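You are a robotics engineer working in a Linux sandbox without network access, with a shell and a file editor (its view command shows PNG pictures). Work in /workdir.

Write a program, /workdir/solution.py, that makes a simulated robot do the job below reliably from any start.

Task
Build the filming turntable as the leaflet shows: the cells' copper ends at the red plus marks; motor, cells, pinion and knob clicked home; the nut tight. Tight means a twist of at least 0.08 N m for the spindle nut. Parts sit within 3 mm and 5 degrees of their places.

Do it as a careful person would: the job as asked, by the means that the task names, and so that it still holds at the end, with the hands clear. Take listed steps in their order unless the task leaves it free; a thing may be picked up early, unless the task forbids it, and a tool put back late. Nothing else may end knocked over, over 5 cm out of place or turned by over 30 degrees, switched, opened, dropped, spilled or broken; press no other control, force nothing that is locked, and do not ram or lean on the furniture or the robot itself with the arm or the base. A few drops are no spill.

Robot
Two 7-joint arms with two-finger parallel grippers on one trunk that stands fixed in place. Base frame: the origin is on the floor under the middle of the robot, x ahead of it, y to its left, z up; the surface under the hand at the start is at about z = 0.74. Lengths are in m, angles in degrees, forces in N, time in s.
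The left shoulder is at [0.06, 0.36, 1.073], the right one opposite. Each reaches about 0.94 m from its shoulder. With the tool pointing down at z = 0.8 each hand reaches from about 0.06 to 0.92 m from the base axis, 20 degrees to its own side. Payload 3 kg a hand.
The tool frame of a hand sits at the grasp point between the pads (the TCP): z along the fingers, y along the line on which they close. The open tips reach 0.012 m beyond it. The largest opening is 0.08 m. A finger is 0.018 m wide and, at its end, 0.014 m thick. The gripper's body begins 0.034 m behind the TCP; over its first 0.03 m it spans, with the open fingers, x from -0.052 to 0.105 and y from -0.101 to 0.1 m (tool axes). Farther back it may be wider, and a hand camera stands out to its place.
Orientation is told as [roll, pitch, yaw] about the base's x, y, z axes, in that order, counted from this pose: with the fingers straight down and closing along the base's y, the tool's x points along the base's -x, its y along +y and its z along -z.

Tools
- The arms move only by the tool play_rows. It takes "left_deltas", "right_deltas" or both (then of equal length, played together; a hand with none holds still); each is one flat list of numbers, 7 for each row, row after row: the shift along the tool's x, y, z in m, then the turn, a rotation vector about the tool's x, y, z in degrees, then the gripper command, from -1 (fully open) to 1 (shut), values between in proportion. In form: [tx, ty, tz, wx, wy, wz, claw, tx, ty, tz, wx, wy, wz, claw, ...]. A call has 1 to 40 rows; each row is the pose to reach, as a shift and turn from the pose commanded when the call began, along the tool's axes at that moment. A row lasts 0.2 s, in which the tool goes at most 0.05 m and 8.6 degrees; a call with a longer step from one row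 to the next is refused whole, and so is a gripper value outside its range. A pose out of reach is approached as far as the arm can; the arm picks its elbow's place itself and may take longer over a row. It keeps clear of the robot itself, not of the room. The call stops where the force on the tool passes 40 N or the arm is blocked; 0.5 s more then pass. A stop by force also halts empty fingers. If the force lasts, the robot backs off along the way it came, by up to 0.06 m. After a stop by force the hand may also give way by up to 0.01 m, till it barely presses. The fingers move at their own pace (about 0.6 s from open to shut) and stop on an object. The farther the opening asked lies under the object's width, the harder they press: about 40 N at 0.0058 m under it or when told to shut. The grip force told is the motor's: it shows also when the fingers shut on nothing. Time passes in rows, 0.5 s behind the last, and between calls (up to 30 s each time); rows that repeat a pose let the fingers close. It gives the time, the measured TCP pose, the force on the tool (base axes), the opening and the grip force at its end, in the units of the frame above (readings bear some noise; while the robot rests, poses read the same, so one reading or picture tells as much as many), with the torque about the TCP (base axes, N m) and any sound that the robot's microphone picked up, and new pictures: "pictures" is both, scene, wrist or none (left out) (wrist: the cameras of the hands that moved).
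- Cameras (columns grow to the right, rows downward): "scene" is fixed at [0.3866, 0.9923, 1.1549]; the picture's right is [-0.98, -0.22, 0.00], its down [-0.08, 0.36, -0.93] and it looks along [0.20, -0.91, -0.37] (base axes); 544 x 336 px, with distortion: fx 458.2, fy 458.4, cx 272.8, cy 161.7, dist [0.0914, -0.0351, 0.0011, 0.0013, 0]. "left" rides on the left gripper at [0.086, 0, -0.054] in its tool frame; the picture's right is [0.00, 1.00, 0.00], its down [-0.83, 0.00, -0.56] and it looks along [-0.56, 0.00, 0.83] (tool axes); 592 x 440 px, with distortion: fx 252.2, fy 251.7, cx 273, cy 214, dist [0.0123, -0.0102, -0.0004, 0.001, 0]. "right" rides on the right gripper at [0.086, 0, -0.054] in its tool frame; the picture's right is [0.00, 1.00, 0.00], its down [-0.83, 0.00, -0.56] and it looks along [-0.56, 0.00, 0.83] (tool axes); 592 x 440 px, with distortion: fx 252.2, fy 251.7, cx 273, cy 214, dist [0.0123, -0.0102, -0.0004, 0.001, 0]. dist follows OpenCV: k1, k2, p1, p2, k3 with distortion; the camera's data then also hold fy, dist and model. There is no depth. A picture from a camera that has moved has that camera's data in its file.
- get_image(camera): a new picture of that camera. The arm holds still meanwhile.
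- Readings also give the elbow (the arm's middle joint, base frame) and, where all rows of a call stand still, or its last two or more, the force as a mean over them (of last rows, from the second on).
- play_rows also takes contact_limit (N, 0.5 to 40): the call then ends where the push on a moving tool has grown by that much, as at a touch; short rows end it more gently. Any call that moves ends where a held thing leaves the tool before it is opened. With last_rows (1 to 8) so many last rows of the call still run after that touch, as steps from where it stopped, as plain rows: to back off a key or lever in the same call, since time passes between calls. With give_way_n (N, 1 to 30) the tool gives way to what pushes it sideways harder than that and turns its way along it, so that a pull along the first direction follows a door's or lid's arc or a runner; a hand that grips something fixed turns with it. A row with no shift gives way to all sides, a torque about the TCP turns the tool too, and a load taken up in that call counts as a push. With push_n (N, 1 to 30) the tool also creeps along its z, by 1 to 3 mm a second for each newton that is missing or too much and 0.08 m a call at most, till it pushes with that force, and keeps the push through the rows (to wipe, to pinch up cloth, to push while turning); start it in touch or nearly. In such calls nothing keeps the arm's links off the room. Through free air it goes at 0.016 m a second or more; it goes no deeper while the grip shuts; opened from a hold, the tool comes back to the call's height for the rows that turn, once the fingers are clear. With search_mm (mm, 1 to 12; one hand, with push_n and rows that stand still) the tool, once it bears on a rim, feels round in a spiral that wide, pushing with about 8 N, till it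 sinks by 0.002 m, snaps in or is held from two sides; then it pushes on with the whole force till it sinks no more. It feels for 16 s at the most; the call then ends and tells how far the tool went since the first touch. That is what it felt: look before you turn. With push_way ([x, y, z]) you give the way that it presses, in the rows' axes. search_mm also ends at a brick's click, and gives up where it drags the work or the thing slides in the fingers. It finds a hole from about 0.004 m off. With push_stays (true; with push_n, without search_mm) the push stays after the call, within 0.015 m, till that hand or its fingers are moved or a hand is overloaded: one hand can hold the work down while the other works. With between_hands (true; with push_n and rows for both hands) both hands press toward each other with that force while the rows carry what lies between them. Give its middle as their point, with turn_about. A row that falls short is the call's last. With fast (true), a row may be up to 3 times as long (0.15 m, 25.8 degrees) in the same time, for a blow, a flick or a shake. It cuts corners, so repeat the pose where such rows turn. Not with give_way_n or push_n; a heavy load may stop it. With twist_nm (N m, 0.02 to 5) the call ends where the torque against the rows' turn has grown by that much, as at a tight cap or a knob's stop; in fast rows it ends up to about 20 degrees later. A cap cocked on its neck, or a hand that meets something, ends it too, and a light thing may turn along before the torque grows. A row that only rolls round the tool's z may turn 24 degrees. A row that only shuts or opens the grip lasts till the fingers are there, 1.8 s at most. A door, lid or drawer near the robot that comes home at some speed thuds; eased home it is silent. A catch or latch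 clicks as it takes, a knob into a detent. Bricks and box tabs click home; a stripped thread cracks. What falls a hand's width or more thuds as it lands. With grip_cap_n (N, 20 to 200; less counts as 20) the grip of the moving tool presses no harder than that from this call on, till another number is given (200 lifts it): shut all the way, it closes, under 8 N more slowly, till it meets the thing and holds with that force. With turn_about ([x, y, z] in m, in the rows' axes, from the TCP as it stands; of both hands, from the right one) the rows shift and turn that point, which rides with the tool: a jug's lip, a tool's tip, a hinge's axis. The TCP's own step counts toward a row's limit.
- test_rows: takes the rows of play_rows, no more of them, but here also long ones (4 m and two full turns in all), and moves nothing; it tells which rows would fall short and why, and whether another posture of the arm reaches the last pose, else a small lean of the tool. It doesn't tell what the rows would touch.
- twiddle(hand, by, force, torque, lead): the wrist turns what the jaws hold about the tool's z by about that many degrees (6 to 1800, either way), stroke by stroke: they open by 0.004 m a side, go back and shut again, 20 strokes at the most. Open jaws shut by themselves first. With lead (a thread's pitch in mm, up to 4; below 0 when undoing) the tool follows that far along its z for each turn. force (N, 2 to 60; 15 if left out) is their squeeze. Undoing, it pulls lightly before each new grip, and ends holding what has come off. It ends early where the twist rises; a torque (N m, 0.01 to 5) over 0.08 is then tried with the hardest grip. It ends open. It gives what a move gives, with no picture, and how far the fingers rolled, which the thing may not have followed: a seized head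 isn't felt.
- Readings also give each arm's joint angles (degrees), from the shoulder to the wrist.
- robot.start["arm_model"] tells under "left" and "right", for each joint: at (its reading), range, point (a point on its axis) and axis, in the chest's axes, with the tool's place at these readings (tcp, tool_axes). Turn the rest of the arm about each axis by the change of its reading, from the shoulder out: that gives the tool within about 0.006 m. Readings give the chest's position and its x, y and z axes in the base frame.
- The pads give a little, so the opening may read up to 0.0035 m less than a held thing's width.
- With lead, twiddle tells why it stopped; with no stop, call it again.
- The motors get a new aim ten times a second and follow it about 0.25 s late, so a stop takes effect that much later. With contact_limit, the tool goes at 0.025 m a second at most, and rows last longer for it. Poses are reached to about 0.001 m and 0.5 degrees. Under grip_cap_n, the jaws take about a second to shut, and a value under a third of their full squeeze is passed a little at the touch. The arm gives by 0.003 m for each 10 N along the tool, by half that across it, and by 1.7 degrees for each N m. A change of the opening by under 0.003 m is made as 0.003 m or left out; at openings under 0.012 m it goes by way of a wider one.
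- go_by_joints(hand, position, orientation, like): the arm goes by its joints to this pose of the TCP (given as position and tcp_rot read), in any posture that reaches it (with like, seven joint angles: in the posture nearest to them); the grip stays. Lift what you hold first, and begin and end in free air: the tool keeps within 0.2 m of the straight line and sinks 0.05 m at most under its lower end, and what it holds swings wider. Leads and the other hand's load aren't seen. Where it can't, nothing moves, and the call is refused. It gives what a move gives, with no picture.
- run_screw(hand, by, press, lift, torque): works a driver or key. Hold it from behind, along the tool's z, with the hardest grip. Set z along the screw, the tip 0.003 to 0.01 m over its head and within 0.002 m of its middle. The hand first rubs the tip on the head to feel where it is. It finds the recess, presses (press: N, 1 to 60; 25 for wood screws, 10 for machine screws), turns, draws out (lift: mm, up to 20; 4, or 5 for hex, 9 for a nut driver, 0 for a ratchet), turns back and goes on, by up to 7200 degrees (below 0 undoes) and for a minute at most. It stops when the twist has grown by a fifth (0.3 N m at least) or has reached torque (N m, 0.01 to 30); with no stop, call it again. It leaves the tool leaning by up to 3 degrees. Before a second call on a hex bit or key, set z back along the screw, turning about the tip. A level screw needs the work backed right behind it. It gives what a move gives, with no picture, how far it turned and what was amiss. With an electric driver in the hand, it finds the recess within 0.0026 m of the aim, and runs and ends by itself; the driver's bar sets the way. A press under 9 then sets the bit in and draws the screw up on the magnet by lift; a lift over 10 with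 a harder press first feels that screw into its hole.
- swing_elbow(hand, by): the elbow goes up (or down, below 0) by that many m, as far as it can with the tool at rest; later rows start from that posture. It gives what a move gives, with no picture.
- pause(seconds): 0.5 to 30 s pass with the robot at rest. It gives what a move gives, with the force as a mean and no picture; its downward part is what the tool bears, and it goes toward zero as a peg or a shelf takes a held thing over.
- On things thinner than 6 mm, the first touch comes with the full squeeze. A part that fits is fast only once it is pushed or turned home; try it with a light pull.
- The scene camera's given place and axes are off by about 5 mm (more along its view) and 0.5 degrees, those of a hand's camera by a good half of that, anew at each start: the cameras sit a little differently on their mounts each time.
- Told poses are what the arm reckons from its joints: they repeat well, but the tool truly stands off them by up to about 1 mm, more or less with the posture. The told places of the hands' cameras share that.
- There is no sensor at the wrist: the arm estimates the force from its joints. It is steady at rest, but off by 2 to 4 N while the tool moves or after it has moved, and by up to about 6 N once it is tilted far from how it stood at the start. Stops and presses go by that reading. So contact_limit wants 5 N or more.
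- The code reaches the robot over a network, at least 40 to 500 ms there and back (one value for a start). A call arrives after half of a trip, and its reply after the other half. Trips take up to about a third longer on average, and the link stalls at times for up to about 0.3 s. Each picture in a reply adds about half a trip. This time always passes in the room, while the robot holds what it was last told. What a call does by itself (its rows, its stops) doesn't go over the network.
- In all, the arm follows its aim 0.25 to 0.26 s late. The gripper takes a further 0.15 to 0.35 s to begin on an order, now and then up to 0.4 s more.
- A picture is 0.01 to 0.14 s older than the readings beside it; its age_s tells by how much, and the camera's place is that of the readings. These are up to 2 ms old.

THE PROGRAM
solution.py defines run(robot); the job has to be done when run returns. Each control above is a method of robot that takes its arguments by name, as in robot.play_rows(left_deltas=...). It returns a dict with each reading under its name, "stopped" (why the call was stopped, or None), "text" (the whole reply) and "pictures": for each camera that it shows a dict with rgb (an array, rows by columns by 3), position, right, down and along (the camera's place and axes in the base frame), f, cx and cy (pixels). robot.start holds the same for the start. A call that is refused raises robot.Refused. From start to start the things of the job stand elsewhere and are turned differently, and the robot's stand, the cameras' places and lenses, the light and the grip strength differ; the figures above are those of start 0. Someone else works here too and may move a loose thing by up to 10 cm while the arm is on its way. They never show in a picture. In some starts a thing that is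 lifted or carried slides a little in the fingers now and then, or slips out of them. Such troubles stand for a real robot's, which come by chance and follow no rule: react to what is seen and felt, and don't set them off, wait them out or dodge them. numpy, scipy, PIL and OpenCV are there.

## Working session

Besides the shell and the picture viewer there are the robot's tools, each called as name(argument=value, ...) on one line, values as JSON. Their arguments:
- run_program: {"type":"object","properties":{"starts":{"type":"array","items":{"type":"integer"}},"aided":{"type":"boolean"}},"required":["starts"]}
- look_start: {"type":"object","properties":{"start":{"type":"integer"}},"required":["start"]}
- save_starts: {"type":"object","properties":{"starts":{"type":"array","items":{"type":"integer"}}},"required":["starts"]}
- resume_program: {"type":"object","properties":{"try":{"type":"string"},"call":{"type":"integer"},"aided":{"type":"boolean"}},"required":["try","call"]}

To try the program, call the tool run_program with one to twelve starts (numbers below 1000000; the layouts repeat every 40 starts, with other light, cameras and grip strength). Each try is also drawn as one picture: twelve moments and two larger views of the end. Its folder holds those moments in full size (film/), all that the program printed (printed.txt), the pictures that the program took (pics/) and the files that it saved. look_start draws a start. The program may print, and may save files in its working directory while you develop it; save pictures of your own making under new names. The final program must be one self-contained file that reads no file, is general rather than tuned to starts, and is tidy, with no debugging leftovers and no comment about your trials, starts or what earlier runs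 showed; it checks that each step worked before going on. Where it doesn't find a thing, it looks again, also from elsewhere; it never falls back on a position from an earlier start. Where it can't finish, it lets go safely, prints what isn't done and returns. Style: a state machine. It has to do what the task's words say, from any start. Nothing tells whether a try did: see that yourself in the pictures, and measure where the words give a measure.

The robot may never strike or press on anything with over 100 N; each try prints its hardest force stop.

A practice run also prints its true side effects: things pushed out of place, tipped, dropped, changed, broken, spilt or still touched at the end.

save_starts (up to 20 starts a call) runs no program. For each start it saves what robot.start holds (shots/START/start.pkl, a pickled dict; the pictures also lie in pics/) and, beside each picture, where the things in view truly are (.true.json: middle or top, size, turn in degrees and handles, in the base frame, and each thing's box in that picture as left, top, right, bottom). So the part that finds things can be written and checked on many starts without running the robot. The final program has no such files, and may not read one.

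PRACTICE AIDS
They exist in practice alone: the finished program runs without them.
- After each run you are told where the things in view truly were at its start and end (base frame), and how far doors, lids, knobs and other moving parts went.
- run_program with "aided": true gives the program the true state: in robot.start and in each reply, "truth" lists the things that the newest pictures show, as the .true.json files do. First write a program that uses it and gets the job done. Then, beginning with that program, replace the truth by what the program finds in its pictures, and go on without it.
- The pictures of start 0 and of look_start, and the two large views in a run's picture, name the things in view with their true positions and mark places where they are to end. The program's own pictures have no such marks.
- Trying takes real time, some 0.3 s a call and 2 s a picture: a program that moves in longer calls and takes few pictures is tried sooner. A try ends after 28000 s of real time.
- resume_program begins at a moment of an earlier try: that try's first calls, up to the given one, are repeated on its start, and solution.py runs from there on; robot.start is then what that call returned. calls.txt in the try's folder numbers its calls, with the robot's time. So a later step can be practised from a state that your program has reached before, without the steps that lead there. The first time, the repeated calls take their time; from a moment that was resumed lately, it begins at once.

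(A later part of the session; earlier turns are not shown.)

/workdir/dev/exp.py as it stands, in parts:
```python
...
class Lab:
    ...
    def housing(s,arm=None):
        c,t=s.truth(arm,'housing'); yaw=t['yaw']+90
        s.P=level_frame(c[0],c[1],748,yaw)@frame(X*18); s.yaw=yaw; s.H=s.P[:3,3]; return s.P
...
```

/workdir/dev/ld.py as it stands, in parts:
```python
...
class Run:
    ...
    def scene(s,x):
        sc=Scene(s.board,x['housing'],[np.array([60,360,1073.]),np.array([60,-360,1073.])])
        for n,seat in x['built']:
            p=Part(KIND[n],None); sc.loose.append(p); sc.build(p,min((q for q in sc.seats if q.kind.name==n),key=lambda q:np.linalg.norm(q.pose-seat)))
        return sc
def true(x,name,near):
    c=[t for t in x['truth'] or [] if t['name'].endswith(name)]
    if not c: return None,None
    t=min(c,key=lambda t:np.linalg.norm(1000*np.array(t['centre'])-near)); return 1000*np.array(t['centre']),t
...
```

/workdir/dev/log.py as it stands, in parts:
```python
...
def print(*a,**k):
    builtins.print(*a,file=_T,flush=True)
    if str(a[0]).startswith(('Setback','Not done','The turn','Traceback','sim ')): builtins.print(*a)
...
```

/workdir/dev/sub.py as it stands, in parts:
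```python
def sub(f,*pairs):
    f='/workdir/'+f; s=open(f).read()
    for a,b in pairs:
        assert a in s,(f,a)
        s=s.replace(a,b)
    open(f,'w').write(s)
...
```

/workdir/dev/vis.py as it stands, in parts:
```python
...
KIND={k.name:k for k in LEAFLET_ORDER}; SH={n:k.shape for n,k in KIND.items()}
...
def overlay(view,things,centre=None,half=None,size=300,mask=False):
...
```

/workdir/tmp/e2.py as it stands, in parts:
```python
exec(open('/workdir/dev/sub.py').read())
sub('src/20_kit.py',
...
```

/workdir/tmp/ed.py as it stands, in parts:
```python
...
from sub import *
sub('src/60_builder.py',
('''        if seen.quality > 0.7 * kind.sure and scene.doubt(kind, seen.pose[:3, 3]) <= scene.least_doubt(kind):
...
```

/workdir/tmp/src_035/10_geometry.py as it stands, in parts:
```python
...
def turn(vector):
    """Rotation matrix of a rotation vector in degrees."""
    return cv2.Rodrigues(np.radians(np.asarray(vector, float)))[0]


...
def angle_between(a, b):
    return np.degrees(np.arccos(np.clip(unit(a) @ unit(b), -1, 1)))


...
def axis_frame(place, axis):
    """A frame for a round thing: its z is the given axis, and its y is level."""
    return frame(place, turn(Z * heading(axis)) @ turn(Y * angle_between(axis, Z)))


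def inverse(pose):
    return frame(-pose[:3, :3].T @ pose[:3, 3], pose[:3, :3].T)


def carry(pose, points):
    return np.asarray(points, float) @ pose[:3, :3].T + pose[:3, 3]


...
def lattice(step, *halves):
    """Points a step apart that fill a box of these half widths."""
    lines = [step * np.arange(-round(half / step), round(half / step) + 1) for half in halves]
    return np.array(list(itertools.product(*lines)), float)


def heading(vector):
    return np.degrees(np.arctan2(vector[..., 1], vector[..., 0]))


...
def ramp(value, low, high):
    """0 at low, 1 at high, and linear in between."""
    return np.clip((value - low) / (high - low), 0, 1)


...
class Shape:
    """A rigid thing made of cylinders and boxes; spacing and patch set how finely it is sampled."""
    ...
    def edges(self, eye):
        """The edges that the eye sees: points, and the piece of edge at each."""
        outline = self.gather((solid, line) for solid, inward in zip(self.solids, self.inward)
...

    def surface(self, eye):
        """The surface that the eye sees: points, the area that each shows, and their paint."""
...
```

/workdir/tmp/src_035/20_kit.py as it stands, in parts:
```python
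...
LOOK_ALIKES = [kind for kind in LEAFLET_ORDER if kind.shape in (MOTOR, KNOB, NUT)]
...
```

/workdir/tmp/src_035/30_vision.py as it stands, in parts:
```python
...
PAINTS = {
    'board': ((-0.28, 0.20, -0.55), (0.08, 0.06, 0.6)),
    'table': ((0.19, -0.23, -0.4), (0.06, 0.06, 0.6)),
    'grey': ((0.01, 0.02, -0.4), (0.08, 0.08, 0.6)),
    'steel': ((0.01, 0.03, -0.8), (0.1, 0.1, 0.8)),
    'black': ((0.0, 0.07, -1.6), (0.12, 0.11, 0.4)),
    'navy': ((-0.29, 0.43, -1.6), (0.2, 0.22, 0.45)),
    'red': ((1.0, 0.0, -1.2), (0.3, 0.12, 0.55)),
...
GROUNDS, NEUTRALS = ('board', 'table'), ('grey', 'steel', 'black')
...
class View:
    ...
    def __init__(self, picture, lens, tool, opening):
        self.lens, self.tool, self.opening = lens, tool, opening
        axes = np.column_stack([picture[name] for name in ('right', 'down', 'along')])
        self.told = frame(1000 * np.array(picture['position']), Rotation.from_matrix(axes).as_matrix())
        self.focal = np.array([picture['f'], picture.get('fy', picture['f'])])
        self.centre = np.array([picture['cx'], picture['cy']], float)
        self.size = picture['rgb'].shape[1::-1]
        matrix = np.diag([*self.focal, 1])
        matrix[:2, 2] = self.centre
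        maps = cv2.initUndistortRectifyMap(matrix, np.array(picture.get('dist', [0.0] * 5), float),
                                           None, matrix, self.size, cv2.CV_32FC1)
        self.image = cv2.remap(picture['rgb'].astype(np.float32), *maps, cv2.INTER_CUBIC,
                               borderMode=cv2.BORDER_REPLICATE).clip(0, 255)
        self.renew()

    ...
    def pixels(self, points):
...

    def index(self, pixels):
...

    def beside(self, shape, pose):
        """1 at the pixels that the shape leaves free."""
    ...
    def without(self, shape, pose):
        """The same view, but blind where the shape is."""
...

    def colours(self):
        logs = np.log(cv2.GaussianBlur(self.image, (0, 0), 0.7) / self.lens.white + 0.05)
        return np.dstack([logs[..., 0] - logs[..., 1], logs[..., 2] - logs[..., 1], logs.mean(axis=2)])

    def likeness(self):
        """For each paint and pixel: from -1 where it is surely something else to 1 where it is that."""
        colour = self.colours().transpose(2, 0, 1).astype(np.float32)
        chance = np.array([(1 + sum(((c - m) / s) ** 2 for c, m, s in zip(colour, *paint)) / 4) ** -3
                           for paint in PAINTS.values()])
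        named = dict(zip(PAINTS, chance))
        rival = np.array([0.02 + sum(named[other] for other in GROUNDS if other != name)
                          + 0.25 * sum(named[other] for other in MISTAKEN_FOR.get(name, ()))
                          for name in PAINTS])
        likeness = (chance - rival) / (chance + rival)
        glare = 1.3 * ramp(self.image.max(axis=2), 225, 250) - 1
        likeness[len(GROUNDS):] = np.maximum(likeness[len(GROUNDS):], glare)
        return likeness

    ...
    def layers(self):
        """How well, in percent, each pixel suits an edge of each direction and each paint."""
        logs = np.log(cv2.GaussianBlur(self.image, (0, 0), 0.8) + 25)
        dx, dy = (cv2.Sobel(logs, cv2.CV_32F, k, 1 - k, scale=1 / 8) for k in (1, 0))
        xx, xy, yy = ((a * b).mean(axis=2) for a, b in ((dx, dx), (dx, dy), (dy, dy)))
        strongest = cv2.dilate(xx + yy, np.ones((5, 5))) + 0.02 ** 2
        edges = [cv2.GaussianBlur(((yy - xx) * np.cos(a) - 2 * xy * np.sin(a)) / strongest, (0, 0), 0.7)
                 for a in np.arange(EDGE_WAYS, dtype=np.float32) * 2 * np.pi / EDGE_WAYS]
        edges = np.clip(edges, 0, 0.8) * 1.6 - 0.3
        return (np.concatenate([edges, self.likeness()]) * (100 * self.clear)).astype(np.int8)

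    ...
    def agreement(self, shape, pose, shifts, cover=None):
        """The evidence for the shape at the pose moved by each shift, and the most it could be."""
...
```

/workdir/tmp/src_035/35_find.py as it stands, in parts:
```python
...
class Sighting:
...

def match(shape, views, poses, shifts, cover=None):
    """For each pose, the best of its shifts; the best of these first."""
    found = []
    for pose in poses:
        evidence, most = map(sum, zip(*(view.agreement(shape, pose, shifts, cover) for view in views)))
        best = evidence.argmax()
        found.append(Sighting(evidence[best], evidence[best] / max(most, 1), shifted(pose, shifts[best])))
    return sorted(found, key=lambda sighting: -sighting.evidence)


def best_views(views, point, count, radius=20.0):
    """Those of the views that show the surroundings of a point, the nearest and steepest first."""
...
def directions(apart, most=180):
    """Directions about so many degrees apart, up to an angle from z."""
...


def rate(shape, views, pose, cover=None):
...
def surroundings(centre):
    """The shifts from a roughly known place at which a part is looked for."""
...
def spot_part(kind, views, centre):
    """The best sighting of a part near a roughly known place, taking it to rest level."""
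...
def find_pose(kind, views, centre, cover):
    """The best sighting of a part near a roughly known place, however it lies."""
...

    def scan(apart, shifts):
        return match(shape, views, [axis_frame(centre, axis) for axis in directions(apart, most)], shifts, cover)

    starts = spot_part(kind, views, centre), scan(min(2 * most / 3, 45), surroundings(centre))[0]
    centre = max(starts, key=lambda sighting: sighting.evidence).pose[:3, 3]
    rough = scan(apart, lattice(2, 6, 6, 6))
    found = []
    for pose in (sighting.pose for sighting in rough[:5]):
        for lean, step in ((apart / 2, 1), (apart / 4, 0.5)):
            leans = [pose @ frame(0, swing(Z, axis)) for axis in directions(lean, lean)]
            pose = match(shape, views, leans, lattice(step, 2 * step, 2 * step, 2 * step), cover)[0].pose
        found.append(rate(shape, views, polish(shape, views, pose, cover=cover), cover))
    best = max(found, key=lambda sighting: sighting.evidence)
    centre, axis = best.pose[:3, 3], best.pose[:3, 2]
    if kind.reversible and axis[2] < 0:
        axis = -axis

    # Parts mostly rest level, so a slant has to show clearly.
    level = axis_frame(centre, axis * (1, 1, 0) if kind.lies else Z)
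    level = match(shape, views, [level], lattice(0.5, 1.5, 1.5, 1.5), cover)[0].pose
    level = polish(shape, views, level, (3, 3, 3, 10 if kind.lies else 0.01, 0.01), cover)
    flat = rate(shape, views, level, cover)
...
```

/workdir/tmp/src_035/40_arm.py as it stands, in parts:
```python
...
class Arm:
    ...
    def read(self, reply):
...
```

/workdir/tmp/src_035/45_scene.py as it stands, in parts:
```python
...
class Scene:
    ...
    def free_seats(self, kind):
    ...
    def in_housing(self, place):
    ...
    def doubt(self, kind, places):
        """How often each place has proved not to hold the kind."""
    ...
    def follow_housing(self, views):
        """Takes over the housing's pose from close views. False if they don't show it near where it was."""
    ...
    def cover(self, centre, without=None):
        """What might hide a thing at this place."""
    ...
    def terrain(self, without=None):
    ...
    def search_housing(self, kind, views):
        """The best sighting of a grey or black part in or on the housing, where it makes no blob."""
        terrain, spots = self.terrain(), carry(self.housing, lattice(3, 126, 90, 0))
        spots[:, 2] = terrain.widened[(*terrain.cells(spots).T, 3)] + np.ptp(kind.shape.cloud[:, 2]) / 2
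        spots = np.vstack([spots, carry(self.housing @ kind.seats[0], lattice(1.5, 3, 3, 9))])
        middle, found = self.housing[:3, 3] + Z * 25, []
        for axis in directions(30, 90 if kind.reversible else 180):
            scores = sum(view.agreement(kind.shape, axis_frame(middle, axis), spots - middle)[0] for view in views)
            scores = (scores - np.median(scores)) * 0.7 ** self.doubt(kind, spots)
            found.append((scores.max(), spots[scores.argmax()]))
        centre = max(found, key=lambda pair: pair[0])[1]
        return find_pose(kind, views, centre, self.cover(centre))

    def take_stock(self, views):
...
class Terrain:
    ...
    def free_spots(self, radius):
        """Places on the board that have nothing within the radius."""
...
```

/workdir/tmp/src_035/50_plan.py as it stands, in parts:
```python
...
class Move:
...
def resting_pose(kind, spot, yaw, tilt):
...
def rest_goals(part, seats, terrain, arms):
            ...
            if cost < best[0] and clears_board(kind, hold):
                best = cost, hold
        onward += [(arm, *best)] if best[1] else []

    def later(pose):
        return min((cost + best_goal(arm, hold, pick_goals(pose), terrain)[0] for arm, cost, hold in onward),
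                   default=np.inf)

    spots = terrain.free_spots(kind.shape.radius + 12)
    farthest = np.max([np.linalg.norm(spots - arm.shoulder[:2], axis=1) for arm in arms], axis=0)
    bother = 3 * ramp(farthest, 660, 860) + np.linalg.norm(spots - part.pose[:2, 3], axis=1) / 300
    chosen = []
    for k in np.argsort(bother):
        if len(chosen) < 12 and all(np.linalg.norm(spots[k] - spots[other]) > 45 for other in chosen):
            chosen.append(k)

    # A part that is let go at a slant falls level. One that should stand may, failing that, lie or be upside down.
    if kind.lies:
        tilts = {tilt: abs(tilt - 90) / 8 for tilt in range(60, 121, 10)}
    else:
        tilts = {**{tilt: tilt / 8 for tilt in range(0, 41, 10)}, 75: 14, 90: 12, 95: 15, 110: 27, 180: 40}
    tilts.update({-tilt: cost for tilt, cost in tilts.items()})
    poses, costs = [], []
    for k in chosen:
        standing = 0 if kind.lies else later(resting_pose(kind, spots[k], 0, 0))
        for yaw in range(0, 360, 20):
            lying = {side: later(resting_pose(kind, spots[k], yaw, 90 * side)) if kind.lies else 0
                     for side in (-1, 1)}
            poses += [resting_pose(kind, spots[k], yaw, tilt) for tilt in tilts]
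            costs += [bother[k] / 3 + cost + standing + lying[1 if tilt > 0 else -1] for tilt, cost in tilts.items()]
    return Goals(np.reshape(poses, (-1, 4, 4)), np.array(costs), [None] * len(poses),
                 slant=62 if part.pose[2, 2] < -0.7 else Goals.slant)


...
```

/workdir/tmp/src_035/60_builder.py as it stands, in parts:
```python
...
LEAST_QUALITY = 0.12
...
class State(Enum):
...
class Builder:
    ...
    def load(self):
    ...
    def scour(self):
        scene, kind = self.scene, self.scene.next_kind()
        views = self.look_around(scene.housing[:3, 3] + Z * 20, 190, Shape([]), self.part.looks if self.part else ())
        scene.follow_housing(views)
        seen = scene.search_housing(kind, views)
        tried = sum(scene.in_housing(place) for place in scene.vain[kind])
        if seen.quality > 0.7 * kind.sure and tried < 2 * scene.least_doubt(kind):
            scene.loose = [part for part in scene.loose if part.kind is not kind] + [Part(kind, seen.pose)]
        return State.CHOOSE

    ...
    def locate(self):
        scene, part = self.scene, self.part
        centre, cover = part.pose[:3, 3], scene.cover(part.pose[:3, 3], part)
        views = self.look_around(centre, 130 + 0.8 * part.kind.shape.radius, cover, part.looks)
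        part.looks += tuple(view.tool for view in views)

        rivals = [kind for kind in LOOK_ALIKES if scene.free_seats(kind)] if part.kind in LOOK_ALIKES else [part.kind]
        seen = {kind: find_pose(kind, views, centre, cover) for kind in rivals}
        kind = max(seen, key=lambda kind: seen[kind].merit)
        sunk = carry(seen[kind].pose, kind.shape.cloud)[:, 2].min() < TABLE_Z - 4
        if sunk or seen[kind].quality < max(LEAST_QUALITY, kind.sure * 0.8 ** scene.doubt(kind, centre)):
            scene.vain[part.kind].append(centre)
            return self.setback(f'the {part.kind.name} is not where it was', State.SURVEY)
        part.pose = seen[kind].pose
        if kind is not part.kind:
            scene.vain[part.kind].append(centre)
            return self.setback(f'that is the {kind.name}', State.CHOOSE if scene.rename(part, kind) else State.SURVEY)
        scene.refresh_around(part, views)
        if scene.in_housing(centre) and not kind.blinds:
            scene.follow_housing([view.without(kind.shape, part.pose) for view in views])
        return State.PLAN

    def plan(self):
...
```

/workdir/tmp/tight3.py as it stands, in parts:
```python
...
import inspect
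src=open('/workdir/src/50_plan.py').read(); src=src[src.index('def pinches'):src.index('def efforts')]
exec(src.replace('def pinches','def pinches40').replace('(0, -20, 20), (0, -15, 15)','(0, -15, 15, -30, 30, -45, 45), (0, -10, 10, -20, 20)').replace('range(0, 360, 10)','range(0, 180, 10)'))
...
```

```bash
cd /workdir && cat > tmp/e1.py <<'EOF'
exec(open('/workdir/dev/sub.py').read())
sub('src/30_vision.py',
("""        self.lens, self.tool, self.opening = lens, tool, opening
""","""        self.lens, self.tool, self.opening = lens, tool, opening
        self.backdrop, self.lines = {}, False       # where a known thing has each neutral paint, and its edges
"""),
("""    def colours(self):
""",'''    def against(self, shape, pose):
        """The same view, in which the shape's own edges and paints are no evidence of anything else."""
        view = copy.copy(self)
        view.layers, = [None]
        del view.layers
        covered = {paint: 1 - self.beside(Shape([solid for solid in shape.solids if solid.paint == paint]), pose)
                   for paint in ('grey', 'black')}
        view.backdrop = {'black': covered['black'], 'grey': covered['grey'] > covered['black']}
        points, pieces = shape.edges(carry(inverse(pose), self.eye))
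        ends = self.pixels(carry(pose, np.stack([points - pieces / 2, points + pieces / 2], axis=1)))
        view.lines = cv2.polylines(np.zeros(self.size[::-1], np.uint8), np.int32(ends + 0.5), False, 1, 2)
        return view

    def colours(self):
'''),
("""        rival = np.array([0.02 + sum(named[other] for other in GROUNDS if other != name)
""","""        least = 0.02 + sum(named[name] * there for name, there in self.backdrop.items())
        rival = np.array([least + sum(named[other] for other in GROUNDS if other != name)
"""),
("""        edges = np.clip(edges, 0, 0.8) * 1.6 - 0.3
""","""        edges = np.clip(edges, 0, np.where(self.lines, 0.2, 0.8).astype(np.float32)) * 1.6 - 0.3
"""))
EOF
python3 tmp/e1.py
cat > tmp/scour2.py <<'EOF'
exec(open('/workdir/dev/ld.py').read())
C=[c for c in pickle.load(open('tmp/cases.pkl','rb')) if c[3] in('motor','knob','nut','plinth') and (c[2]=='SCOUR' or c[4]<25)]
R=None; n={}
for d,step,state,name,off in C:
    if R is None or R.name!=d[5:]: R=Run(d)
    g=[x for x in R.v if x['step']==step]; x=g[-1]; sc=R.scene(x); kind=KIND[name]
    c,t=true(x,name,0)
    if np.linalg.norm((c-sc.housing[:3,3])[:2])>105 and c[2]<770: continue
    n[d,state]=n.get((d,state),0)+1
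    if n[d,state]>4: continue
    V=[R.view(x) for x in g]
    if not kind.name=='plinth': sc.follow_housing(V)
    W=[v.against(sc.assembly,sc.housing) for v in V]
    s=''
    for U in (V,W):
        r=sc.search_housing(kind,U) if state=='SCOUR' else find_pose(kind,U,x['part'][:3,3],sc.cover(x['part'][:3,3]))
        s+=' | err %4.1f tilt %3.0f q %.2f/%.2f'%(np.linalg.norm(r.pose[:3,3]-c),angle_between(r.pose[:3,2],Z),r.quality,rate(kind.shape,V,r.pose,sc.cover(c)).quality)
    print(d[5:],step,state,name,'tilt',t['tilt'],s,flush=True)
EOF
time python3 tmp/scour2.py
```

```text
028_start41 134 LOCATE plinth tilt 0  | err  1.0 tilt   0 q 0.63/0.63 | err  0.9 tilt   0 q 0.53/0.63
028_start46 114 LOCATE nut tilt 0  | err  1.0 tilt   0 q 0.68/0.68 | err  1.0 tilt   0 q 0.44/0.68
033_start76 122 LOCATE knob tilt 180  | err  1.6 tilt 176 q 0.46/0.45 | err  1.8 tilt 179 q 0.37/0.45
033_start76 125 LOCATE knob tilt 180  | err  4.7 tilt 120 q 0.45/0.45 | err  1.8 tilt 178 q 0.33/0.43
033_start76 128 LOCATE knob tilt 180  | err  1.4 tilt 178 q 0.41/0.42 | err  1.4 tilt 178 q 0.34/0.42
033_start76 131 LOCATE knob tilt 180  | err  0.8 tilt 180 q 0.47/0.48 | err  0.8 tilt 180 q 0.38/0.48
033_start80 144 LOCATE plinth tilt 0  | err  2.1 tilt   0 q 0.71/0.71 | err  2.1 tilt   0 q 0.60/0.71
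033_start90 10 LOCATE motor tilt 0  | err  1.2 tilt   0 q 0.39/0.39 | err  1.2 tilt   0 q 0.23/0.39
034_start102 10 LOCATE motor tilt 90  | err  0.6 tilt  90 q 0.48/0.48 | err  0.6 tilt  90 q 0.31/0.48
034_start102 126 LOCATE knob tilt 180  | err  1.0 tilt 178 q 0.43/0.42 | err  1.0 tilt 178 q 0.33/0.42
034_start104 10 LOCATE motor tilt 0  | err  1.2 tilt   0 q 0.39/0.39 | err  1.2 tilt   0 q 0.24/0.39
034_start104 150 LOCATE nut tilt 0  | err  1.5 tilt   0 q 0.68/0.68 | err  1.5 tilt   0 q 0.49/0.68
034_start76 111 LOCATE knob tilt 0  | err  1.0 tilt   0 q 0.32/0.32 | err  1.0 tilt   0 q 0.26/0.32
034_start86 133 LOCATE knob tilt 20  | err  2.0 tilt  20 q 0.35/0.34 | err  2.0 tilt  20 q 0.27/0.34
035_start102 8 SCOUR motor tilt 90  | err 47.6 tilt 169 q 0.30/0.31 | err  5.5 tilt  89 q 0.21/0.32
035_start102 14 SCOUR motor tilt 90  | err 48.8 tilt 132 q 0.33/0.31 | err  6.7 tilt 105 q 0.07/0.22
035_start102 17 SCOUR motor tilt 90  | err 17.8 tilt 164 q 0.20/0.20 | err  2.5 tilt  89 q 0.20/0.30
035_start102 19 LOCATE motor tilt 90  | err 11.4 tilt  88 q 0.17/0.18 | err 23.6 tilt 162 q 0.03/0.10
035_start102 21 SCOUR motor tilt 90  | err 48.1 tilt 133 q 0.33/0.32 | err  4.5 tilt  92 q 0.09/0.22
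035_start106 8 SCOUR motor tilt 65  | err 23.2 tilt 173 q 0.24/0.24 | err  0.9 tilt  65 q 0.23/0.43
035_start106 10 LOCATE motor tilt 65  | err 23.0 tilt 163 q 0.26/0.26 | err 23.6 tilt 131 q 0.05/0.20
035_start106 15 SCOUR motor tilt 65  | err 119.2 tilt 169 q 0.24/0.23 | err  1.2 tilt  65 q 0.12/0.34
035_start106 19 SCOUR motor tilt 65  | err 24.0 tilt 154 q 0.26/0.26 | err  1.7 tilt  66 q 0.22/0.41
035_start106 23 SCOUR motor tilt 65  | err 118.7 tilt 166 q 0.23/0.23 | err 114.5 tilt 155 q 0.05/0.25
035_start107 8 SCOUR motor tilt 0  | err  1.0 tilt   0 q 0.36/0.36 | err  1.0 tilt   0 q 0.16/0.36
035_start107 10 LOCATE motor tilt 0  | err  0.8 tilt   0 q 0.40/0.40 | err  0.8 tilt   0 q 0.20/0.40
035_start76 100 SCOUR knob tilt 88  | err 44.4 tilt 140 q 0.37/0.37 | err  1.0 tilt  92 q 0.29/0.38
035_start76 119 SCOUR knob tilt 88  | err 44.1 tilt 118 q 0.36/0.36 | err  1.0 tilt  92 q 0.30/0.39
035_start76 126 SCOUR knob tilt 88  | err 72.3 tilt  93 q 0.38/0.38 | err  1.3 tilt  92 q 0.27/0.34
035_start76 133 SCOUR knob tilt 88  | err 44.1 tilt 124 q 0.33/0.34 | err 103.0 tilt 100 q 0.27/0.27
035_start76 135 LOCATE knob tilt 88  | err  1.2 tilt  90 q 0.47/0.46 | err  1.2 tilt  87 q 0.39/0.47
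real	2m34.899s
user	3m48.145s
sys	0m10.214s
```

```bash
cd /workdir && cat > tmp/scour3.py <<'EOF'
exec(open('/workdir/dev/ld.py').read())
ims=[]
for d,step,name in [('035_start102',8,'motor'),('035_start102',14,'motor'),('035_start102',21,'motor'),('035_start106',23,'motor'),('035_start76',133,'knob')]:
    R=Run('runs/'+d); g=[x for x in R.v if x['step']==step]; x=g[-1]; sc=R.scene(x); kind=KIND[name]
    c,t=true(x,name,0); V=[R.view(x) for x in g]; sc.follow_housing(V)
    W=[v.against(sc.assembly,sc.housing) for v in V]
    r=sc.search_housing(kind,W); r2=find_pose(kind,W,c,sc.cover(c))
    print(d,step,c,r.pose[:3,3],r.pose[:3,2],r.evidence,r.quality,'|',r2.pose[:3,3],r2.pose[:3,2],r2.evidence,r2.quality)
    ims.append(np.vstack([overlay(v,[(kind.shape,r.pose)],c,45,300) for v in V]))
cv2.imwrite('tmp/o.png',np.hstack(ims)[...,::-1])
EOF
python3 tmp/scour3.py
```

```text
035_start102 8 [637. -65. 768.] [639.4  -67.36 763.69] [-0.93 -0.38  0.01] 142.9147 0.211282359959858 | [639.41 -67.4  763.65] [-0.93 -0.38  0.01] 143.04178 0.2113981853127254
035_start102 14 [637. -65. 768.] [640.   -59.75 765.16] [-0.83 -0.5  -0.26] 52.034996 0.0747225357684912 | [640.01 -59.78 765.16] [-0.83 -0.5  -0.26] 50.51304 0.07252568036347966
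035_start102 21 [637. -65. 768.] [640.79 -62.7  768.86] [ 0.91  0.41 -0.03] 59.469803 0.085777259620278 | [639.67 -58.82 765.42] [-0.84 -0.48 -0.27] 47.751778 0.06868671872986253
035_start106 23 [632.  45. 772.] [582.39 148.23 772.73] [ 0.25  0.35 -0.9 ] 35.290844 0.05019973610303181 | [632.5   43.97 771.43] [0.9  0.08 0.43] 90.56888 0.14155732835276855
035_start76 133 [605.  42. 789.] [517.11   7.77 747.64] [ 0.01  0.98 -0.17] 105.29976 0.26914058128102814 | [605.55  41.19 788.47] [ 1.    0.   -0.04] 134.7779 0.3065885510811452
```

View /workdir/tmp/o.png

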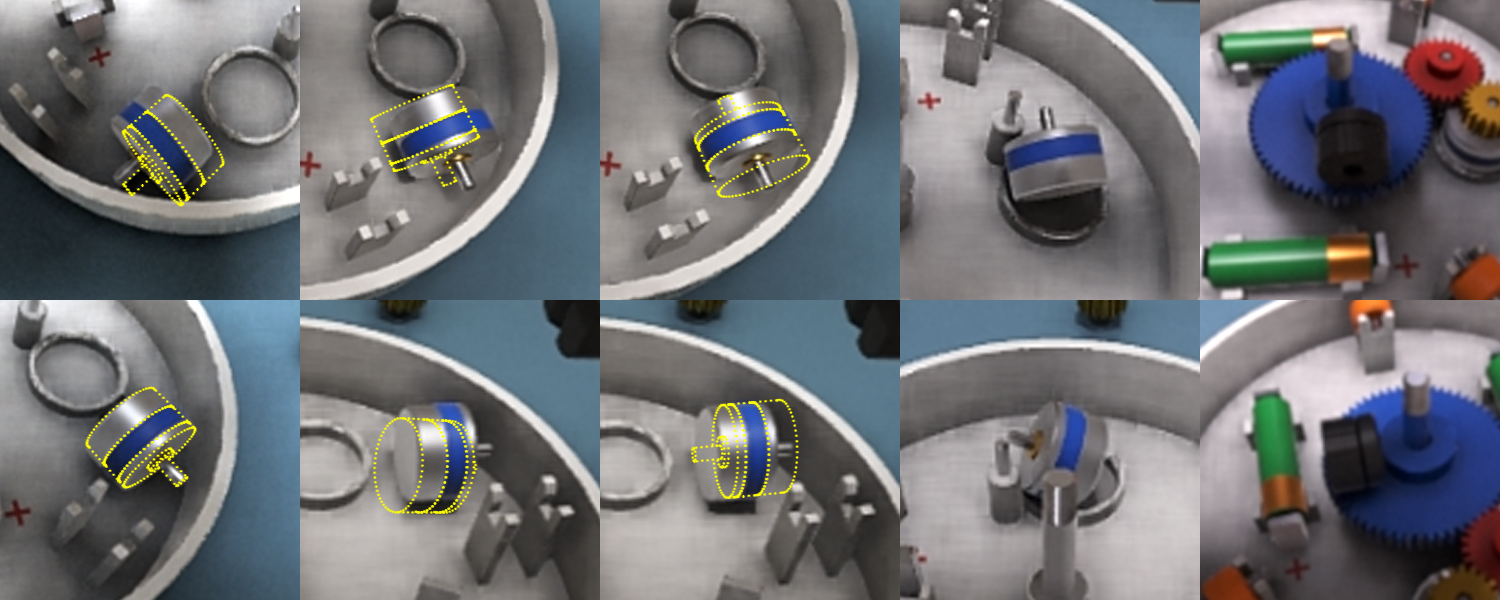

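```bash
cd /workdir && cat > tmp/scour4.py <<'EOF'
exec(open('/workdir/dev/ld.py').read())
ims=[]
for d,step,name in [('035_start102',8,'motor'),('035_start102',14,'motor'),('035_start102',21,'motor'),('035_start102',17,'motor')]:
    R=Run('runs/'+d); g=[x for x in R.v if x['step']==step]; x=g[-1]; sc=R.scene(x); kind=KIND[name]
    c,t=true(x,name,0); V=[R.view(x) for x in g]; sc.follow_housing(V)
    print([true(y,name,0)[0] for y in g],t['yaw'])
    W=[v.against(sc.assembly,sc.housing) for v in V]
    p=axis_frame(c,turn(Z*(t['yaw']+90))@X)
    r=match(kind.shape,W,[p],lattice(.5,2,2,2),sc.cover(c))[0]
    print(d,step,r.pose[:3,3]-c,r.evidence,r.quality)
    for v in V:
        s,a,pa=kind.shape.surface(carry(inverse(r.pose),v.eye)); k=pa==list(PAINTS).index('navy')
        col=v.colours()[v.index(v.pixels(carry(r.pose,s[k])))]; print('   ',np.percentile(col,[20,50,80],axis=0).T.ravel(), v.paint('navy')[v.index(v.pixels(carry(r.pose,s[k])))].mean())
    ims.append(np.vstack([overlay(v,[(kind.shape,r.pose)],c,30,300) for v in V]))
cv2.imwrite('tmp/o.png',np.hstack(ims)[...,::-1])
EOF
python3 tmp/scour4.py
```

```text
[array([637., -65., 768.]), array([637., -65., 768.])] 115.0
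035_start102 8 [ 0.5  0.  -0.5] 184.19434 0.2684786588904751
    [-0.36 -0.27 -0.09  0.34  0.59  0.68 -1.62 -1.42 -1.37] 0.72980005
    [-0.31 -0.2  -0.13  0.42  0.56  0.69 -1.54 -1.22 -1.11] 0.7854166
[array([637., -65., 768.]), array([637., -65., 768.])] 115.0
035_start102 14 [1.  0.5 0.5] 97.98631 0.1407777042230788
    [-0.43 -0.31 -0.14  0.47  0.67  0.8  -1.07 -0.86 -0.72] 0.5
    [-0.36 -0.24 -0.09  0.34  0.56  0.73 -1.01 -0.57 -0.47] 0.32770833
[array([637., -65., 768.]), array([637., -65., 768.])] 115.0
035_start102 21 [0.5 1.  1. ] 93.84936 0.13453506599388057
    [-0.46 -0.34 -0.15  0.43  0.71  0.83 -1.11 -0.85 -0.74] 0.43916667
    [-0.38 -0.24 -0.11  0.35  0.55  0.72 -1.   -0.63 -0.49] 0.37270832
[array([637., -65., 768.]), array([637., -65., 768.])] 115.0
035_start102 17 [ 0.5  0.  -1. ] 174.54004 0.2545456636513793
    [-0.31 -0.24 -0.11  0.35  0.6   0.7  -1.55 -1.27 -1.16] 0.73687506
    [-0.36 -0.26 -0.07  0.29  0.54  0.68 -1.63 -1.45 -1.38] 0.66480005
```

View /workdir/tmp/o.png

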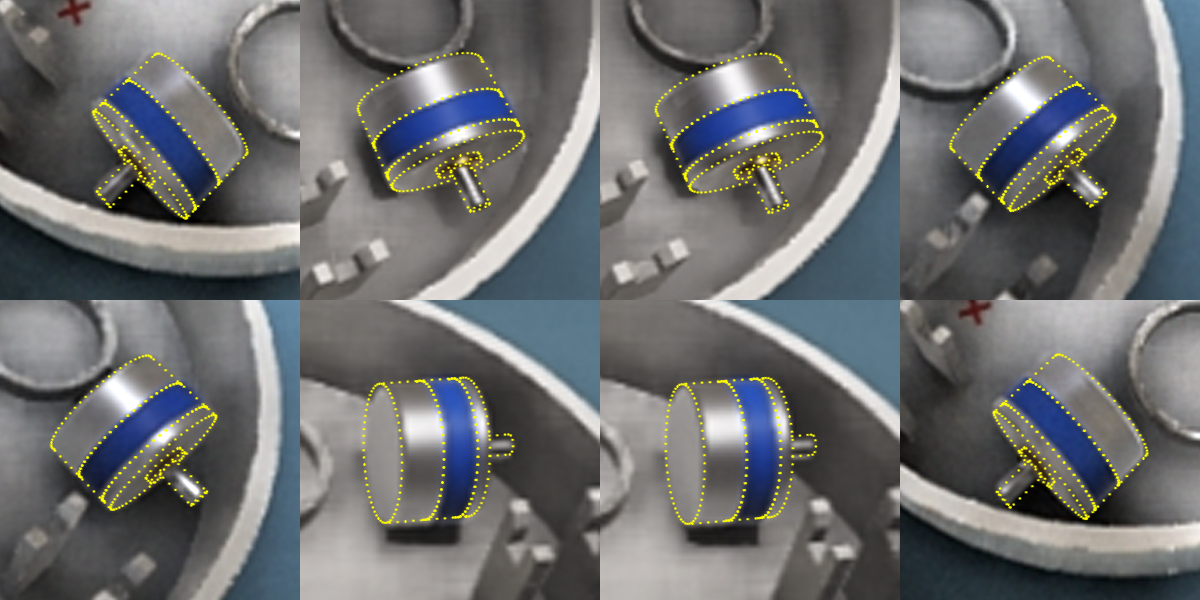

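```bash
cd /workdir && cat > tmp/e2.py <<'EOF'
exec(open('/workdir/dev/sub.py').read())
sub('src/30_vision.py',
("""        view.layers, = [None]
        del view.layers
""","""        view.__dict__.pop('layers', None)
"""),
("'navy': ((-0.29, 0.43, -1.6), (0.2, 0.22, 0.45))","'navy': ((-0.29, 0.5, -1.4), (0.2, 0.22, 0.55))"))
sub('src/35_find.py',
("""    def scan(apart, shifts):
        return match(shape, views, [axis_frame(centre, axis) for axis in directions(apart, most)], shifts, cover)

    starts = spot_part(kind, views, centre), scan(min(2 * most / 3, 45), surroundings(centre))[0]
    centre = max(starts, key=lambda sighting: sighting.evidence).pose[:3, 3]
    rough = scan(apart, lattice(2, 6, 6, 6))
    found = []
    for pose in (sighting.pose for sighting in rough[:5]):
""","""    def scan(place, apart, shifts):
        return match(shape, views, [axis_frame(place, axis) for axis in directions(apart, most)], shifts, cover)

    starts = [spot_part(kind, views, centre)] + scan(centre, min(2 * most / 3, 45), surroundings(centre))[:4]
    places = distinct([start.pose[:3, 3] for start in best_first(starts)], 6, 3)
    found = []
    for rough in best_first(seen for place in places for seen in scan(place, apart, lattice(2, 6, 6, 6))[:5])[:8]:
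        pose = rough.pose
"""),
("""def match(shape""",'''def best_first(sightings):
    return sorted(sightings, key=lambda sighting: -sighting.evidence)


def match(shape'''),
("    return sorted(found, key=lambda sighting: -sighting.evidence)\n\n\ndef best_views","    return best_first(found)\n\n\ndef best_views"),
("    best = max(found, key=lambda sighting: sighting.evidence)\n    centre, axis","    best = best_first(found)[0]\n    centre, axis"))
sub('src/10_geometry.py',
("def heading(vector):",'''def distinct(points, apart, count):
    """The first few of the points that keep apart from each other."""
    chosen = []
    for point in points:
        if len(chosen) < count and all(np.linalg.norm(point - other) > apart for other in chosen):
            chosen.append(point)
    return chosen


def heading(vector):'''))
sub('src/45_scene.py',
("""        middle, found = self.housing[:3, 3] + Z * 25, []
        for axis in directions(30, 90 if kind.reversible else 180):
            scores = sum(view.agreement(kind.shape, axis_frame(middle, axis), spots - middle)[0] for view in views)
            scores = (scores - np.median(scores)) * 0.7 ** self.doubt(kind, spots)
            found.append((scores.max(), spots[scores.argmax()]))
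        centre = max(found, key=lambda pair: pair[0])[1]
        return find_pose(kind, views, centre, self.cover(centre))
""","""        middle, scores = self.housing[:3, 3] + Z * 25, -np.inf
        for axis in directions(30, 90 if kind.reversible else 180):
            pose = axis_frame(middle, axis)
            scores = np.maximum(scores, sum(view.agreement(kind.shape, pose, spots - middle)[0] for view in views))
        scores = (scores - np.median(scores)) * 0.7 ** self.doubt(kind, spots)
        return max((find_pose(kind, views, place, self.cover(place))
                    for place in distinct(spots[np.argsort(-scores)], 20, 3)),
                   key=lambda seen: seen.merit * 0.7 ** self.doubt(kind, seen.pose[:3, 3]))
"""))
sub('src/50_plan.py',
("""    spots = terrain.free_spots(kind.shape.radius + 12)
    farthest = np.max([np.linalg.norm(spots - arm.shoulder[:2], axis=1) for arm in arms], axis=0)
    bother = 3 * ramp(farthest, 660, 860) + np.linalg.norm(spots - part.pose[:2, 3], axis=1) / 300
    chosen = []
    for k in np.argsort(bother):
        if len(chosen) < 12 and all(np.linalg.norm(spots[k] - spots[other]) > 45 for other in chosen):
            chosen.append(k)
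""","""    def bother(spot):
        farthest = max(np.linalg.norm(spot - arm.shoulder[:2]) for arm in arms)
        return 3 * ramp(farthest, 660, 860) + np.linalg.norm(spot - part.pose[:2, 3]) / 300
"""),
("""    for k in chosen:
        standing = 0 if kind.lies else later(resting_pose(kind, spots[k], 0, 0))
        for yaw in range(0, 360, 20):
            lying = {side: later(resting_pose(kind, spots[k], yaw, 90 * side)) if kind.lies else 0
                     for side in (-1, 1)}
            poses += [resting_pose(kind, spots[k], yaw, tilt) for tilt in tilts]
            costs += [bother[k] / 3 + cost + standing + lying[1 if tilt > 0 else -1] for tilt, cost in tilts.items()]
""","""    for spot in distinct(sorted(terrain.free_spots(kind.shape.radius + 12), key=bother), 45, 12):
        there = bother(spot) / 3 + (0 if kind.lies else later(resting_pose(kind, spot, 0, 0)))
        for yaw in range(0, 360, 20):
            lying = {side: later(resting_pose(kind, spot, yaw, 90 * side)) if kind.lies else 0 for side in (-1, 1)}
            poses += [resting_pose(kind, spot, yaw, tilt) for tilt in tilts]
            costs += [there + cost + lying[1 if tilt > 0 else -1] for tilt, cost in tilts.items()]
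"""))
EOF
python3 tmp/e2.py
cat > tmp/scour2.py <<'EOF'
exec(open('/workdir/dev/ld.py').read())
C=[c for c in pickle.load(open('tmp/cases.pkl','rb')) if c[3] in('motor','knob','nut','plinth') and (c[2]=='SCOUR' or c[4]<25)]
R=None; n={}
for d,step,state,name,off in C:
    if R is None or R.name!=d[5:]: R=Run(d)
    g=[x for x in R.v if x['step']==step]; x=g[-1]; sc=R.scene(x); kind=KIND[name]
    c,t=true(x,name,0)
    if np.linalg.norm((c-sc.housing[:3,3])[:2])>105 and c[2]<770: continue
    n[d,state]=n.get((d,state),0)+1
    if n[d,state]>(5 if state=='SCOUR' else 1): continue
    V=[R.view(x) for x in g]; t0=time.time()
    if not kind.name=='plinth': sc.follow_housing(V)
    W=[v.against(sc.assembly,sc.housing) for v in V]
    s=''
    r=sc.search_housing(kind,W) if state=='SCOUR' else find_pose(kind,W,x['part'][:3,3],sc.cover(x['part'][:3,3]))
    s+=' | err %4.1f tilt %3.0f q %.2f merit %.0f  %.0fs'%(np.linalg.norm(r.pose[:3,3]-c),angle_between(r.pose[:3,2],Z),r.quality,r.merit,time.time()-t0)
    if state=='LOCATE' or n[d,state]==1:
        for k in LOOK_ALIKES:
            if k is not kind and sc.free_seats(k):
                r=find_pose(k,W,c,sc.cover(c)); s+=' | %s q %.2f merit %.0f'%(k.name,r.quality,r.merit)
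    if state=='SCOUR' and n[d,state]<3:
        for k in LOOK_ALIKES:
            if k is not kind and sc.free_seats(k):
                sc.vain[k]=[c+d_ for d_ in lattice(15,15,15,0)]*5
                r=sc.search_housing(k,W); s+=' | false %s q %.2f at %s'%(k.name,r.quality,carry(inverse(sc.housing),r.pose[:3,3]).round())
    print(d[5:],step,state,name,'tilt',t['tilt'],s,flush=True)
EOF
time OMP_NUM_THREADS=1 python3 tmp/scour2.py
```

```text
028_start41 134 LOCATE plinth tilt 0  | err  0.9 tilt   0 q 0.53 merit 239  3s
028_start46 114 LOCATE nut tilt 0  | err  1.0 tilt   0 q 0.44 merit 87  1s
033_start76 122 LOCATE knob tilt 180  | err  1.8 tilt 179 q 0.37 merit 57  1s | nut q 0.25 merit 29
033_start80 144 LOCATE plinth tilt 0  | err  2.1 tilt   0 q 0.60 merit 298  7s
033_start90 10 LOCATE motor tilt 0  | err  1.2 tilt   0 q 0.22 merit 42  3s | knob q 0.11 merit 6 | nut q 0.19 merit 14
034_start102 10 LOCATE motor tilt 90  | err  0.6 tilt  90 q 0.31 merit 65  4s | knob q 0.23 merit 22 | nut q 0.19 merit 15
034_start104 10 LOCATE motor tilt 0  | err  1.2 tilt   0 q 0.24 merit 49  4s | knob q 0.00 merit 0 | nut q 0.07 merit 3
034_start76 111 LOCATE knob tilt 0  | err  1.0 tilt   0 q 0.26 merit 42  2s | nut q 0.13 merit 6
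034_start86 133 LOCATE knob tilt 20  | err  2.0 tilt  20 q 0.27 merit 45  2s | nut q 0.17 merit 9
035_start102 8 SCOUR motor tilt 90  | err  0.3 tilt  88 q 0.28 merit 53  12s | knob q 0.16 merit 13 | nut q 0.13 merit 8 | false knob q 0.20 at [-99. -37.   3.] | false nut q 0.12 at [-62. -36.  22.]
035_start102 14 SCOUR motor tilt 90  | err  0.9 tilt  88 q 0.16 merit 18  11s | false knob q 0.08 at [-103.   27.   -1.] | false nut q 0.08 at [-52.  44.   8.]
035_start102 17 SCOUR motor tilt 90  | err  0.4 tilt  88 q 0.28 merit 53  11s
035_start102 19 LOCATE motor tilt 90  | err  0.6 tilt  89 q 0.28 merit 55  3s | knob q 0.07 merit 2 | nut q 0.19 merit 12
035_start102 21 SCOUR motor tilt 90  | err  1.1 tilt  88 q 0.17 merit 19  12s
035_start102 25 SCOUR motor tilt 90  | err  0.3 tilt  89 q 0.29 merit 57  11s
035_start106 8 SCOUR motor tilt 65  | err  0.9 tilt  65 q 0.23 merit 36  11s | knob q 0.17 merit 15 | nut q 0.29 merit 28 | false knob q 0.19 at [-108.  -35.    0.] | false nut q 0.12 at [-64. -39.   7.]
035_start106 10 LOCATE motor tilt 65  | err 30.8 tilt 135 q 0.07 merit 2  4s | knob q 0.13 merit 9 | nut q 0.15 merit 9
035_start106 15 SCOUR motor tilt 65  | err  1.1 tilt  65 q 0.14 merit 13  11s | false knob q 0.15 at [-105.   33.   -3.] | false nut q 0.14 at [-59.  44.   5.]
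035_start106 19 SCOUR motor tilt 65  | err  1.7 tilt  65 q 0.23 merit 36  11s
035_start106 23 SCOUR motor tilt 65  | err  1.3 tilt  64 q 0.15 merit 14  11s
035_start106 31 SCOUR motor tilt 65  | err  0.8 tilt  65 q 0.16 merit 16  9s
035_start107 8 SCOUR motor tilt 0  | err  1.0 tilt   0 q 0.15 merit 21  11s | knob q 0.06 merit 1 | nut q 0.15 merit 9 | false knob q 0.24 at [-102.  -37.    2.] | false nut q 0.17 at [-112.  -33.   11.]
035_start107 10 LOCATE motor tilt 0  | err  0.8 tilt   0 q 0.20 merit 33  4s | knob q 0.10 merit 4 | nut q 0.17 merit 11
035_start76 100 SCOUR knob tilt 88  | err  1.0 tilt  92 q 0.29 merit 38  4s | nut q 0.14 merit 6 | false nut q 0.18 at [-34. -66.  27.]
035_start76 119 SCOUR knob tilt 88  | err  1.0 tilt  92 q 0.30 merit 40  5s | false nut q 0.24 at [-105.  -20.    8.]
035_start76 126 SCOUR knob tilt 88  | err  1.3 tilt  92 q 0.27 merit 34  5s
035_start76 133 SCOUR knob tilt 88  | err  1.1 tilt  92 q 0.31 merit 41  4s
035_start76 135 LOCATE knob tilt 88  | err  1.2 tilt  87 q 0.39 merit 62  1s | nut q 0.15 merit 9
real	4m13.342s
user	4m7.074s
sys	0m6.331s
```

```bash
cd /workdir && cat > tmp/e3.py <<'EOF'
exec(open('/workdir/dev/sub.py').read())
sub('src/60_builder.py',
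("""        scene.follow_housing(views)
        seen = scene.search_housing(kind, views)
""","""        scene.follow_housing(views)
        seen = scene.search_housing(kind, [view.against(scene.assembly, scene.housing) for view in views])
"""),
("if seen.quality > 0.7 * kind.sure and","if seen.quality > 0.4 * kind.sure and"),
("""        part.looks += tuple(view.tool for view in views)

""","""        part.looks += tuple(view.tool for view in views)
        share = 1.0
        if scene.in_housing(centre) and not part.kind.blinds:
            scene.follow_housing([view.without(part.kind.shape, part.pose) for view in views])
            views, share = [view.against(scene.assembly, scene.housing) for view in views], 0.5

"""),
("max(LEAST_QUALITY, kind.sure * 0.8 ** scene.doubt(kind, centre))","max(LEAST_QUALITY, share * kind.sure * 0.8 ** scene.doubt(kind, centre))"),
("""        if scene.in_housing(centre) and not kind.blinds:
            scene.follow_housing([view.without(kind.shape, part.pose) for view in views])
        return State.PLAN
""","""        return State.PLAN
"""))
EOF
python3 tmp/e3.py; cat tmp/tight2.py tmp/tight3.py; cat tmp/slips.py
```

```text
exec(open('/workdir/tmp/tight.py').read().split('res={}')[0].replace("if len(sys.argv)>2: exec(open(sys.argv[2]).read())",""))
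def sample_poses(kind,N):
    for n in range(N):
        H=level_frame(rng.choice([625,675,725]),rng.uniform(-100,100),748); sc=stage(kind,H); T=sc.terrain()
        tilt=90 if kind.lies else rng.choice([0,180] if kind.name.endswith('gear') else [0,90,180])
        for _ in range(3000):
            xy=rng.uniform(-86,86,2)
            if np.linalg.norm(xy)>80: continue
            P=shifted(resting_pose(kind,H[:2,3]+xy,rng.uniform(0,360),tilt),Z*6)
            pts=carry(P,kind.shape.cloud); c=T.cells(pts)
            if (pts[:,2]-T.heights[c[:,0],c[:,1]]).min()>-0.5: break
        else: continue
        if kind.reversible and P[2,2]<-0.5: P=axis_frame(P[:3,3],Z)
        yield sc,T,P,tilt,xy
def brute(kind,T,P,gap,heights,beyond,pitches,rolls):
    cloud=carry(P,kind.shape.cloud); c=P[:3,3]
    for yaw,pitch,roll in itertools.product(range(0,180,10),pitches,rolls):
        R=hand_rotation(yaw,pitch)@turn(X*roll); L=(cloud-c)@R
        for side in (0,-3,3,-6,6,-9,9,-14,14,-19,19):
            inx=L[np.abs(L[:,0]-side)<9]
            if len(inx)<20: continue
            for tip in np.arange(inx[:,2].min()+3,inx[:,2].max(),1.5):
                S=inx[inx[:,2]<tip]; lo,hi=S[:,1].min(),S[:,1].max()
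                deep=S[S[:,2]<tip-beyond]
                if not len(deep): continue
                # widest points must be near the full local width
                near=inx[inx[:,2]<tip+2]; wide=L[(np.abs(L[:,0]-side)<11)&(L[:,2]<tip+2)]
                if np.ptp(wide[:,1])-(hi-lo)>1.5: continue
                tool=frame(c+R@(side,(lo+hi)/2,tip-12),R); w=round(hi-lo)
                pts=carry(tool,fc(w,gap)); k=T.cells(pts)
                if (pts[:,2]-heights[k[:,0],k[:,1]]).min()>0.3: return yaw,pitch,roll,side,round(tip,1),w
                break
@lru_cache(None)
def fc(w,gap):
    s=Shape(fingers(w+2*gap),2,2.5); return np.vstack([s.creases[0], s.faces[0][s.faces[1][:, 2] > 0],HAND_BODY.creases[0][::3]])
if __name__=='__main__':
  for kind in [k for k in LEAFLET_ORDER[:7] if k.name!='large gear']:
    S=list(sample_poses(kind,N)); t0=time.time()
    for name,gap,m,pit,rol in (('gap2 m1',2,1,(0,-20,20),(0,)),('gap1.5 m0',1.5,0,(0,-20,20),(0,)),('gap1.5 m0 lean',1.5,0,(0,-20,20,-40,40),(0,-15,15))):
        out=[brute(kind,T,P,gap,T.widened[...,0] if m else T.heights,0,pit,rol) for sc,T,P,tilt,xy in S]
        print(kind.name,name,'no way %d of %d'%(sum(o is None for o in out),len(out)),'%.0fs'%(time.time()-t0),[(int(s[3]),*s[4].astype(int).tolist()) for s,o in zip(S,out) if o is None],flush=True)
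exec(open('/workdir/tmp/tight2.py').read().split("if __name__")[0])
import inspect
src=open('/workdir/src/50_plan.py').read(); src=src[src.index('def pinches'):src.index('def efforts')]
exec(src.replace('def pinches','def pinches40').replace('(0, -20, 20), (0, -15, 15)','(0, -15, 15, -30, 30, -45, 45), (0, -10, 10, -20, 20)').replace('range(0, 360, 10)','range(0, 180, 10)'))
exec(src.replace('range(0, 360, 10)','range(0, 180, 10)'))
@lru_cache(None)
def tipc(w,gap):
    c=hand_cloud(w,w+2*gap); return c[c[:,2]>-30]
def ok(P,Hs,T,gap,m):
    h=T.widened[...,0] if m else T.heights
    for hold in Hs:
        pts=carry(P@hold.pose,tipc(hold.width,gap)); k=T.cells(pts)
        if (pts[:,2]-h[k[:,0],k[:,1]]).min()>0.7: return True
    return False
for kind in [KIND[n] for n in sys.argv[2:]]:
    S=list(sample_poses(kind,N)); res={}
    for sc,T,P,tilt,xy in S:
        A=list(pinches(Part(kind,P))); B=None
        for gap,m in ((1.25,1),(1.25,0),(0.5,0)):
            a=ok(P,A,T,gap,m)
            if not a and B is None: B=list(pinches40(Part(kind,P)))
            res.setdefault((gap,m,'20'),[]).append(a); res.setdefault((gap,m,'45'),[]).append(a or ok(P,B,T,gap,m))
    print(kind.name,len(S),{k:v.count(False) for k,v in res.items()},flush=True)
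import pickle,glob,sys,numpy as np
np.set_printoptions(precision=0,suppress=True,linewidth=220)
for f in sys.argv[1:]:
    D=pickle.load(open(f,'rb')); C=D.get('calls',[])
    for i,c in enumerate(C):
        if c[8] and 'held thing' in c[8] and c[-1] in('ALIGN','SET_DOWN') :
            j=max(k for k in range(i) if C[k][-1]=='PICK')
            after=[x for x in D['views'] if x['t']>c[3]][:14]; kind=after[0]['kind'] if after else None
            T=[t for x in after for t in x['truth'] or [] if t['name'].endswith(kind)]
            t=min(T,key=lambda t:np.linalg.norm(1000*np.array(t['centre'])-c[4][:3,3])) if T else {}
            print(f.split('/')[1],kind,c[-1],'after %.1f s'%(c[3]-C[j][3]),'from',C[j][4][:3,3],'at',c[4][:3,3],'landed',t.get('centre'),t.get('tilt'),'H',after[0]['housing'][:2,3])
```

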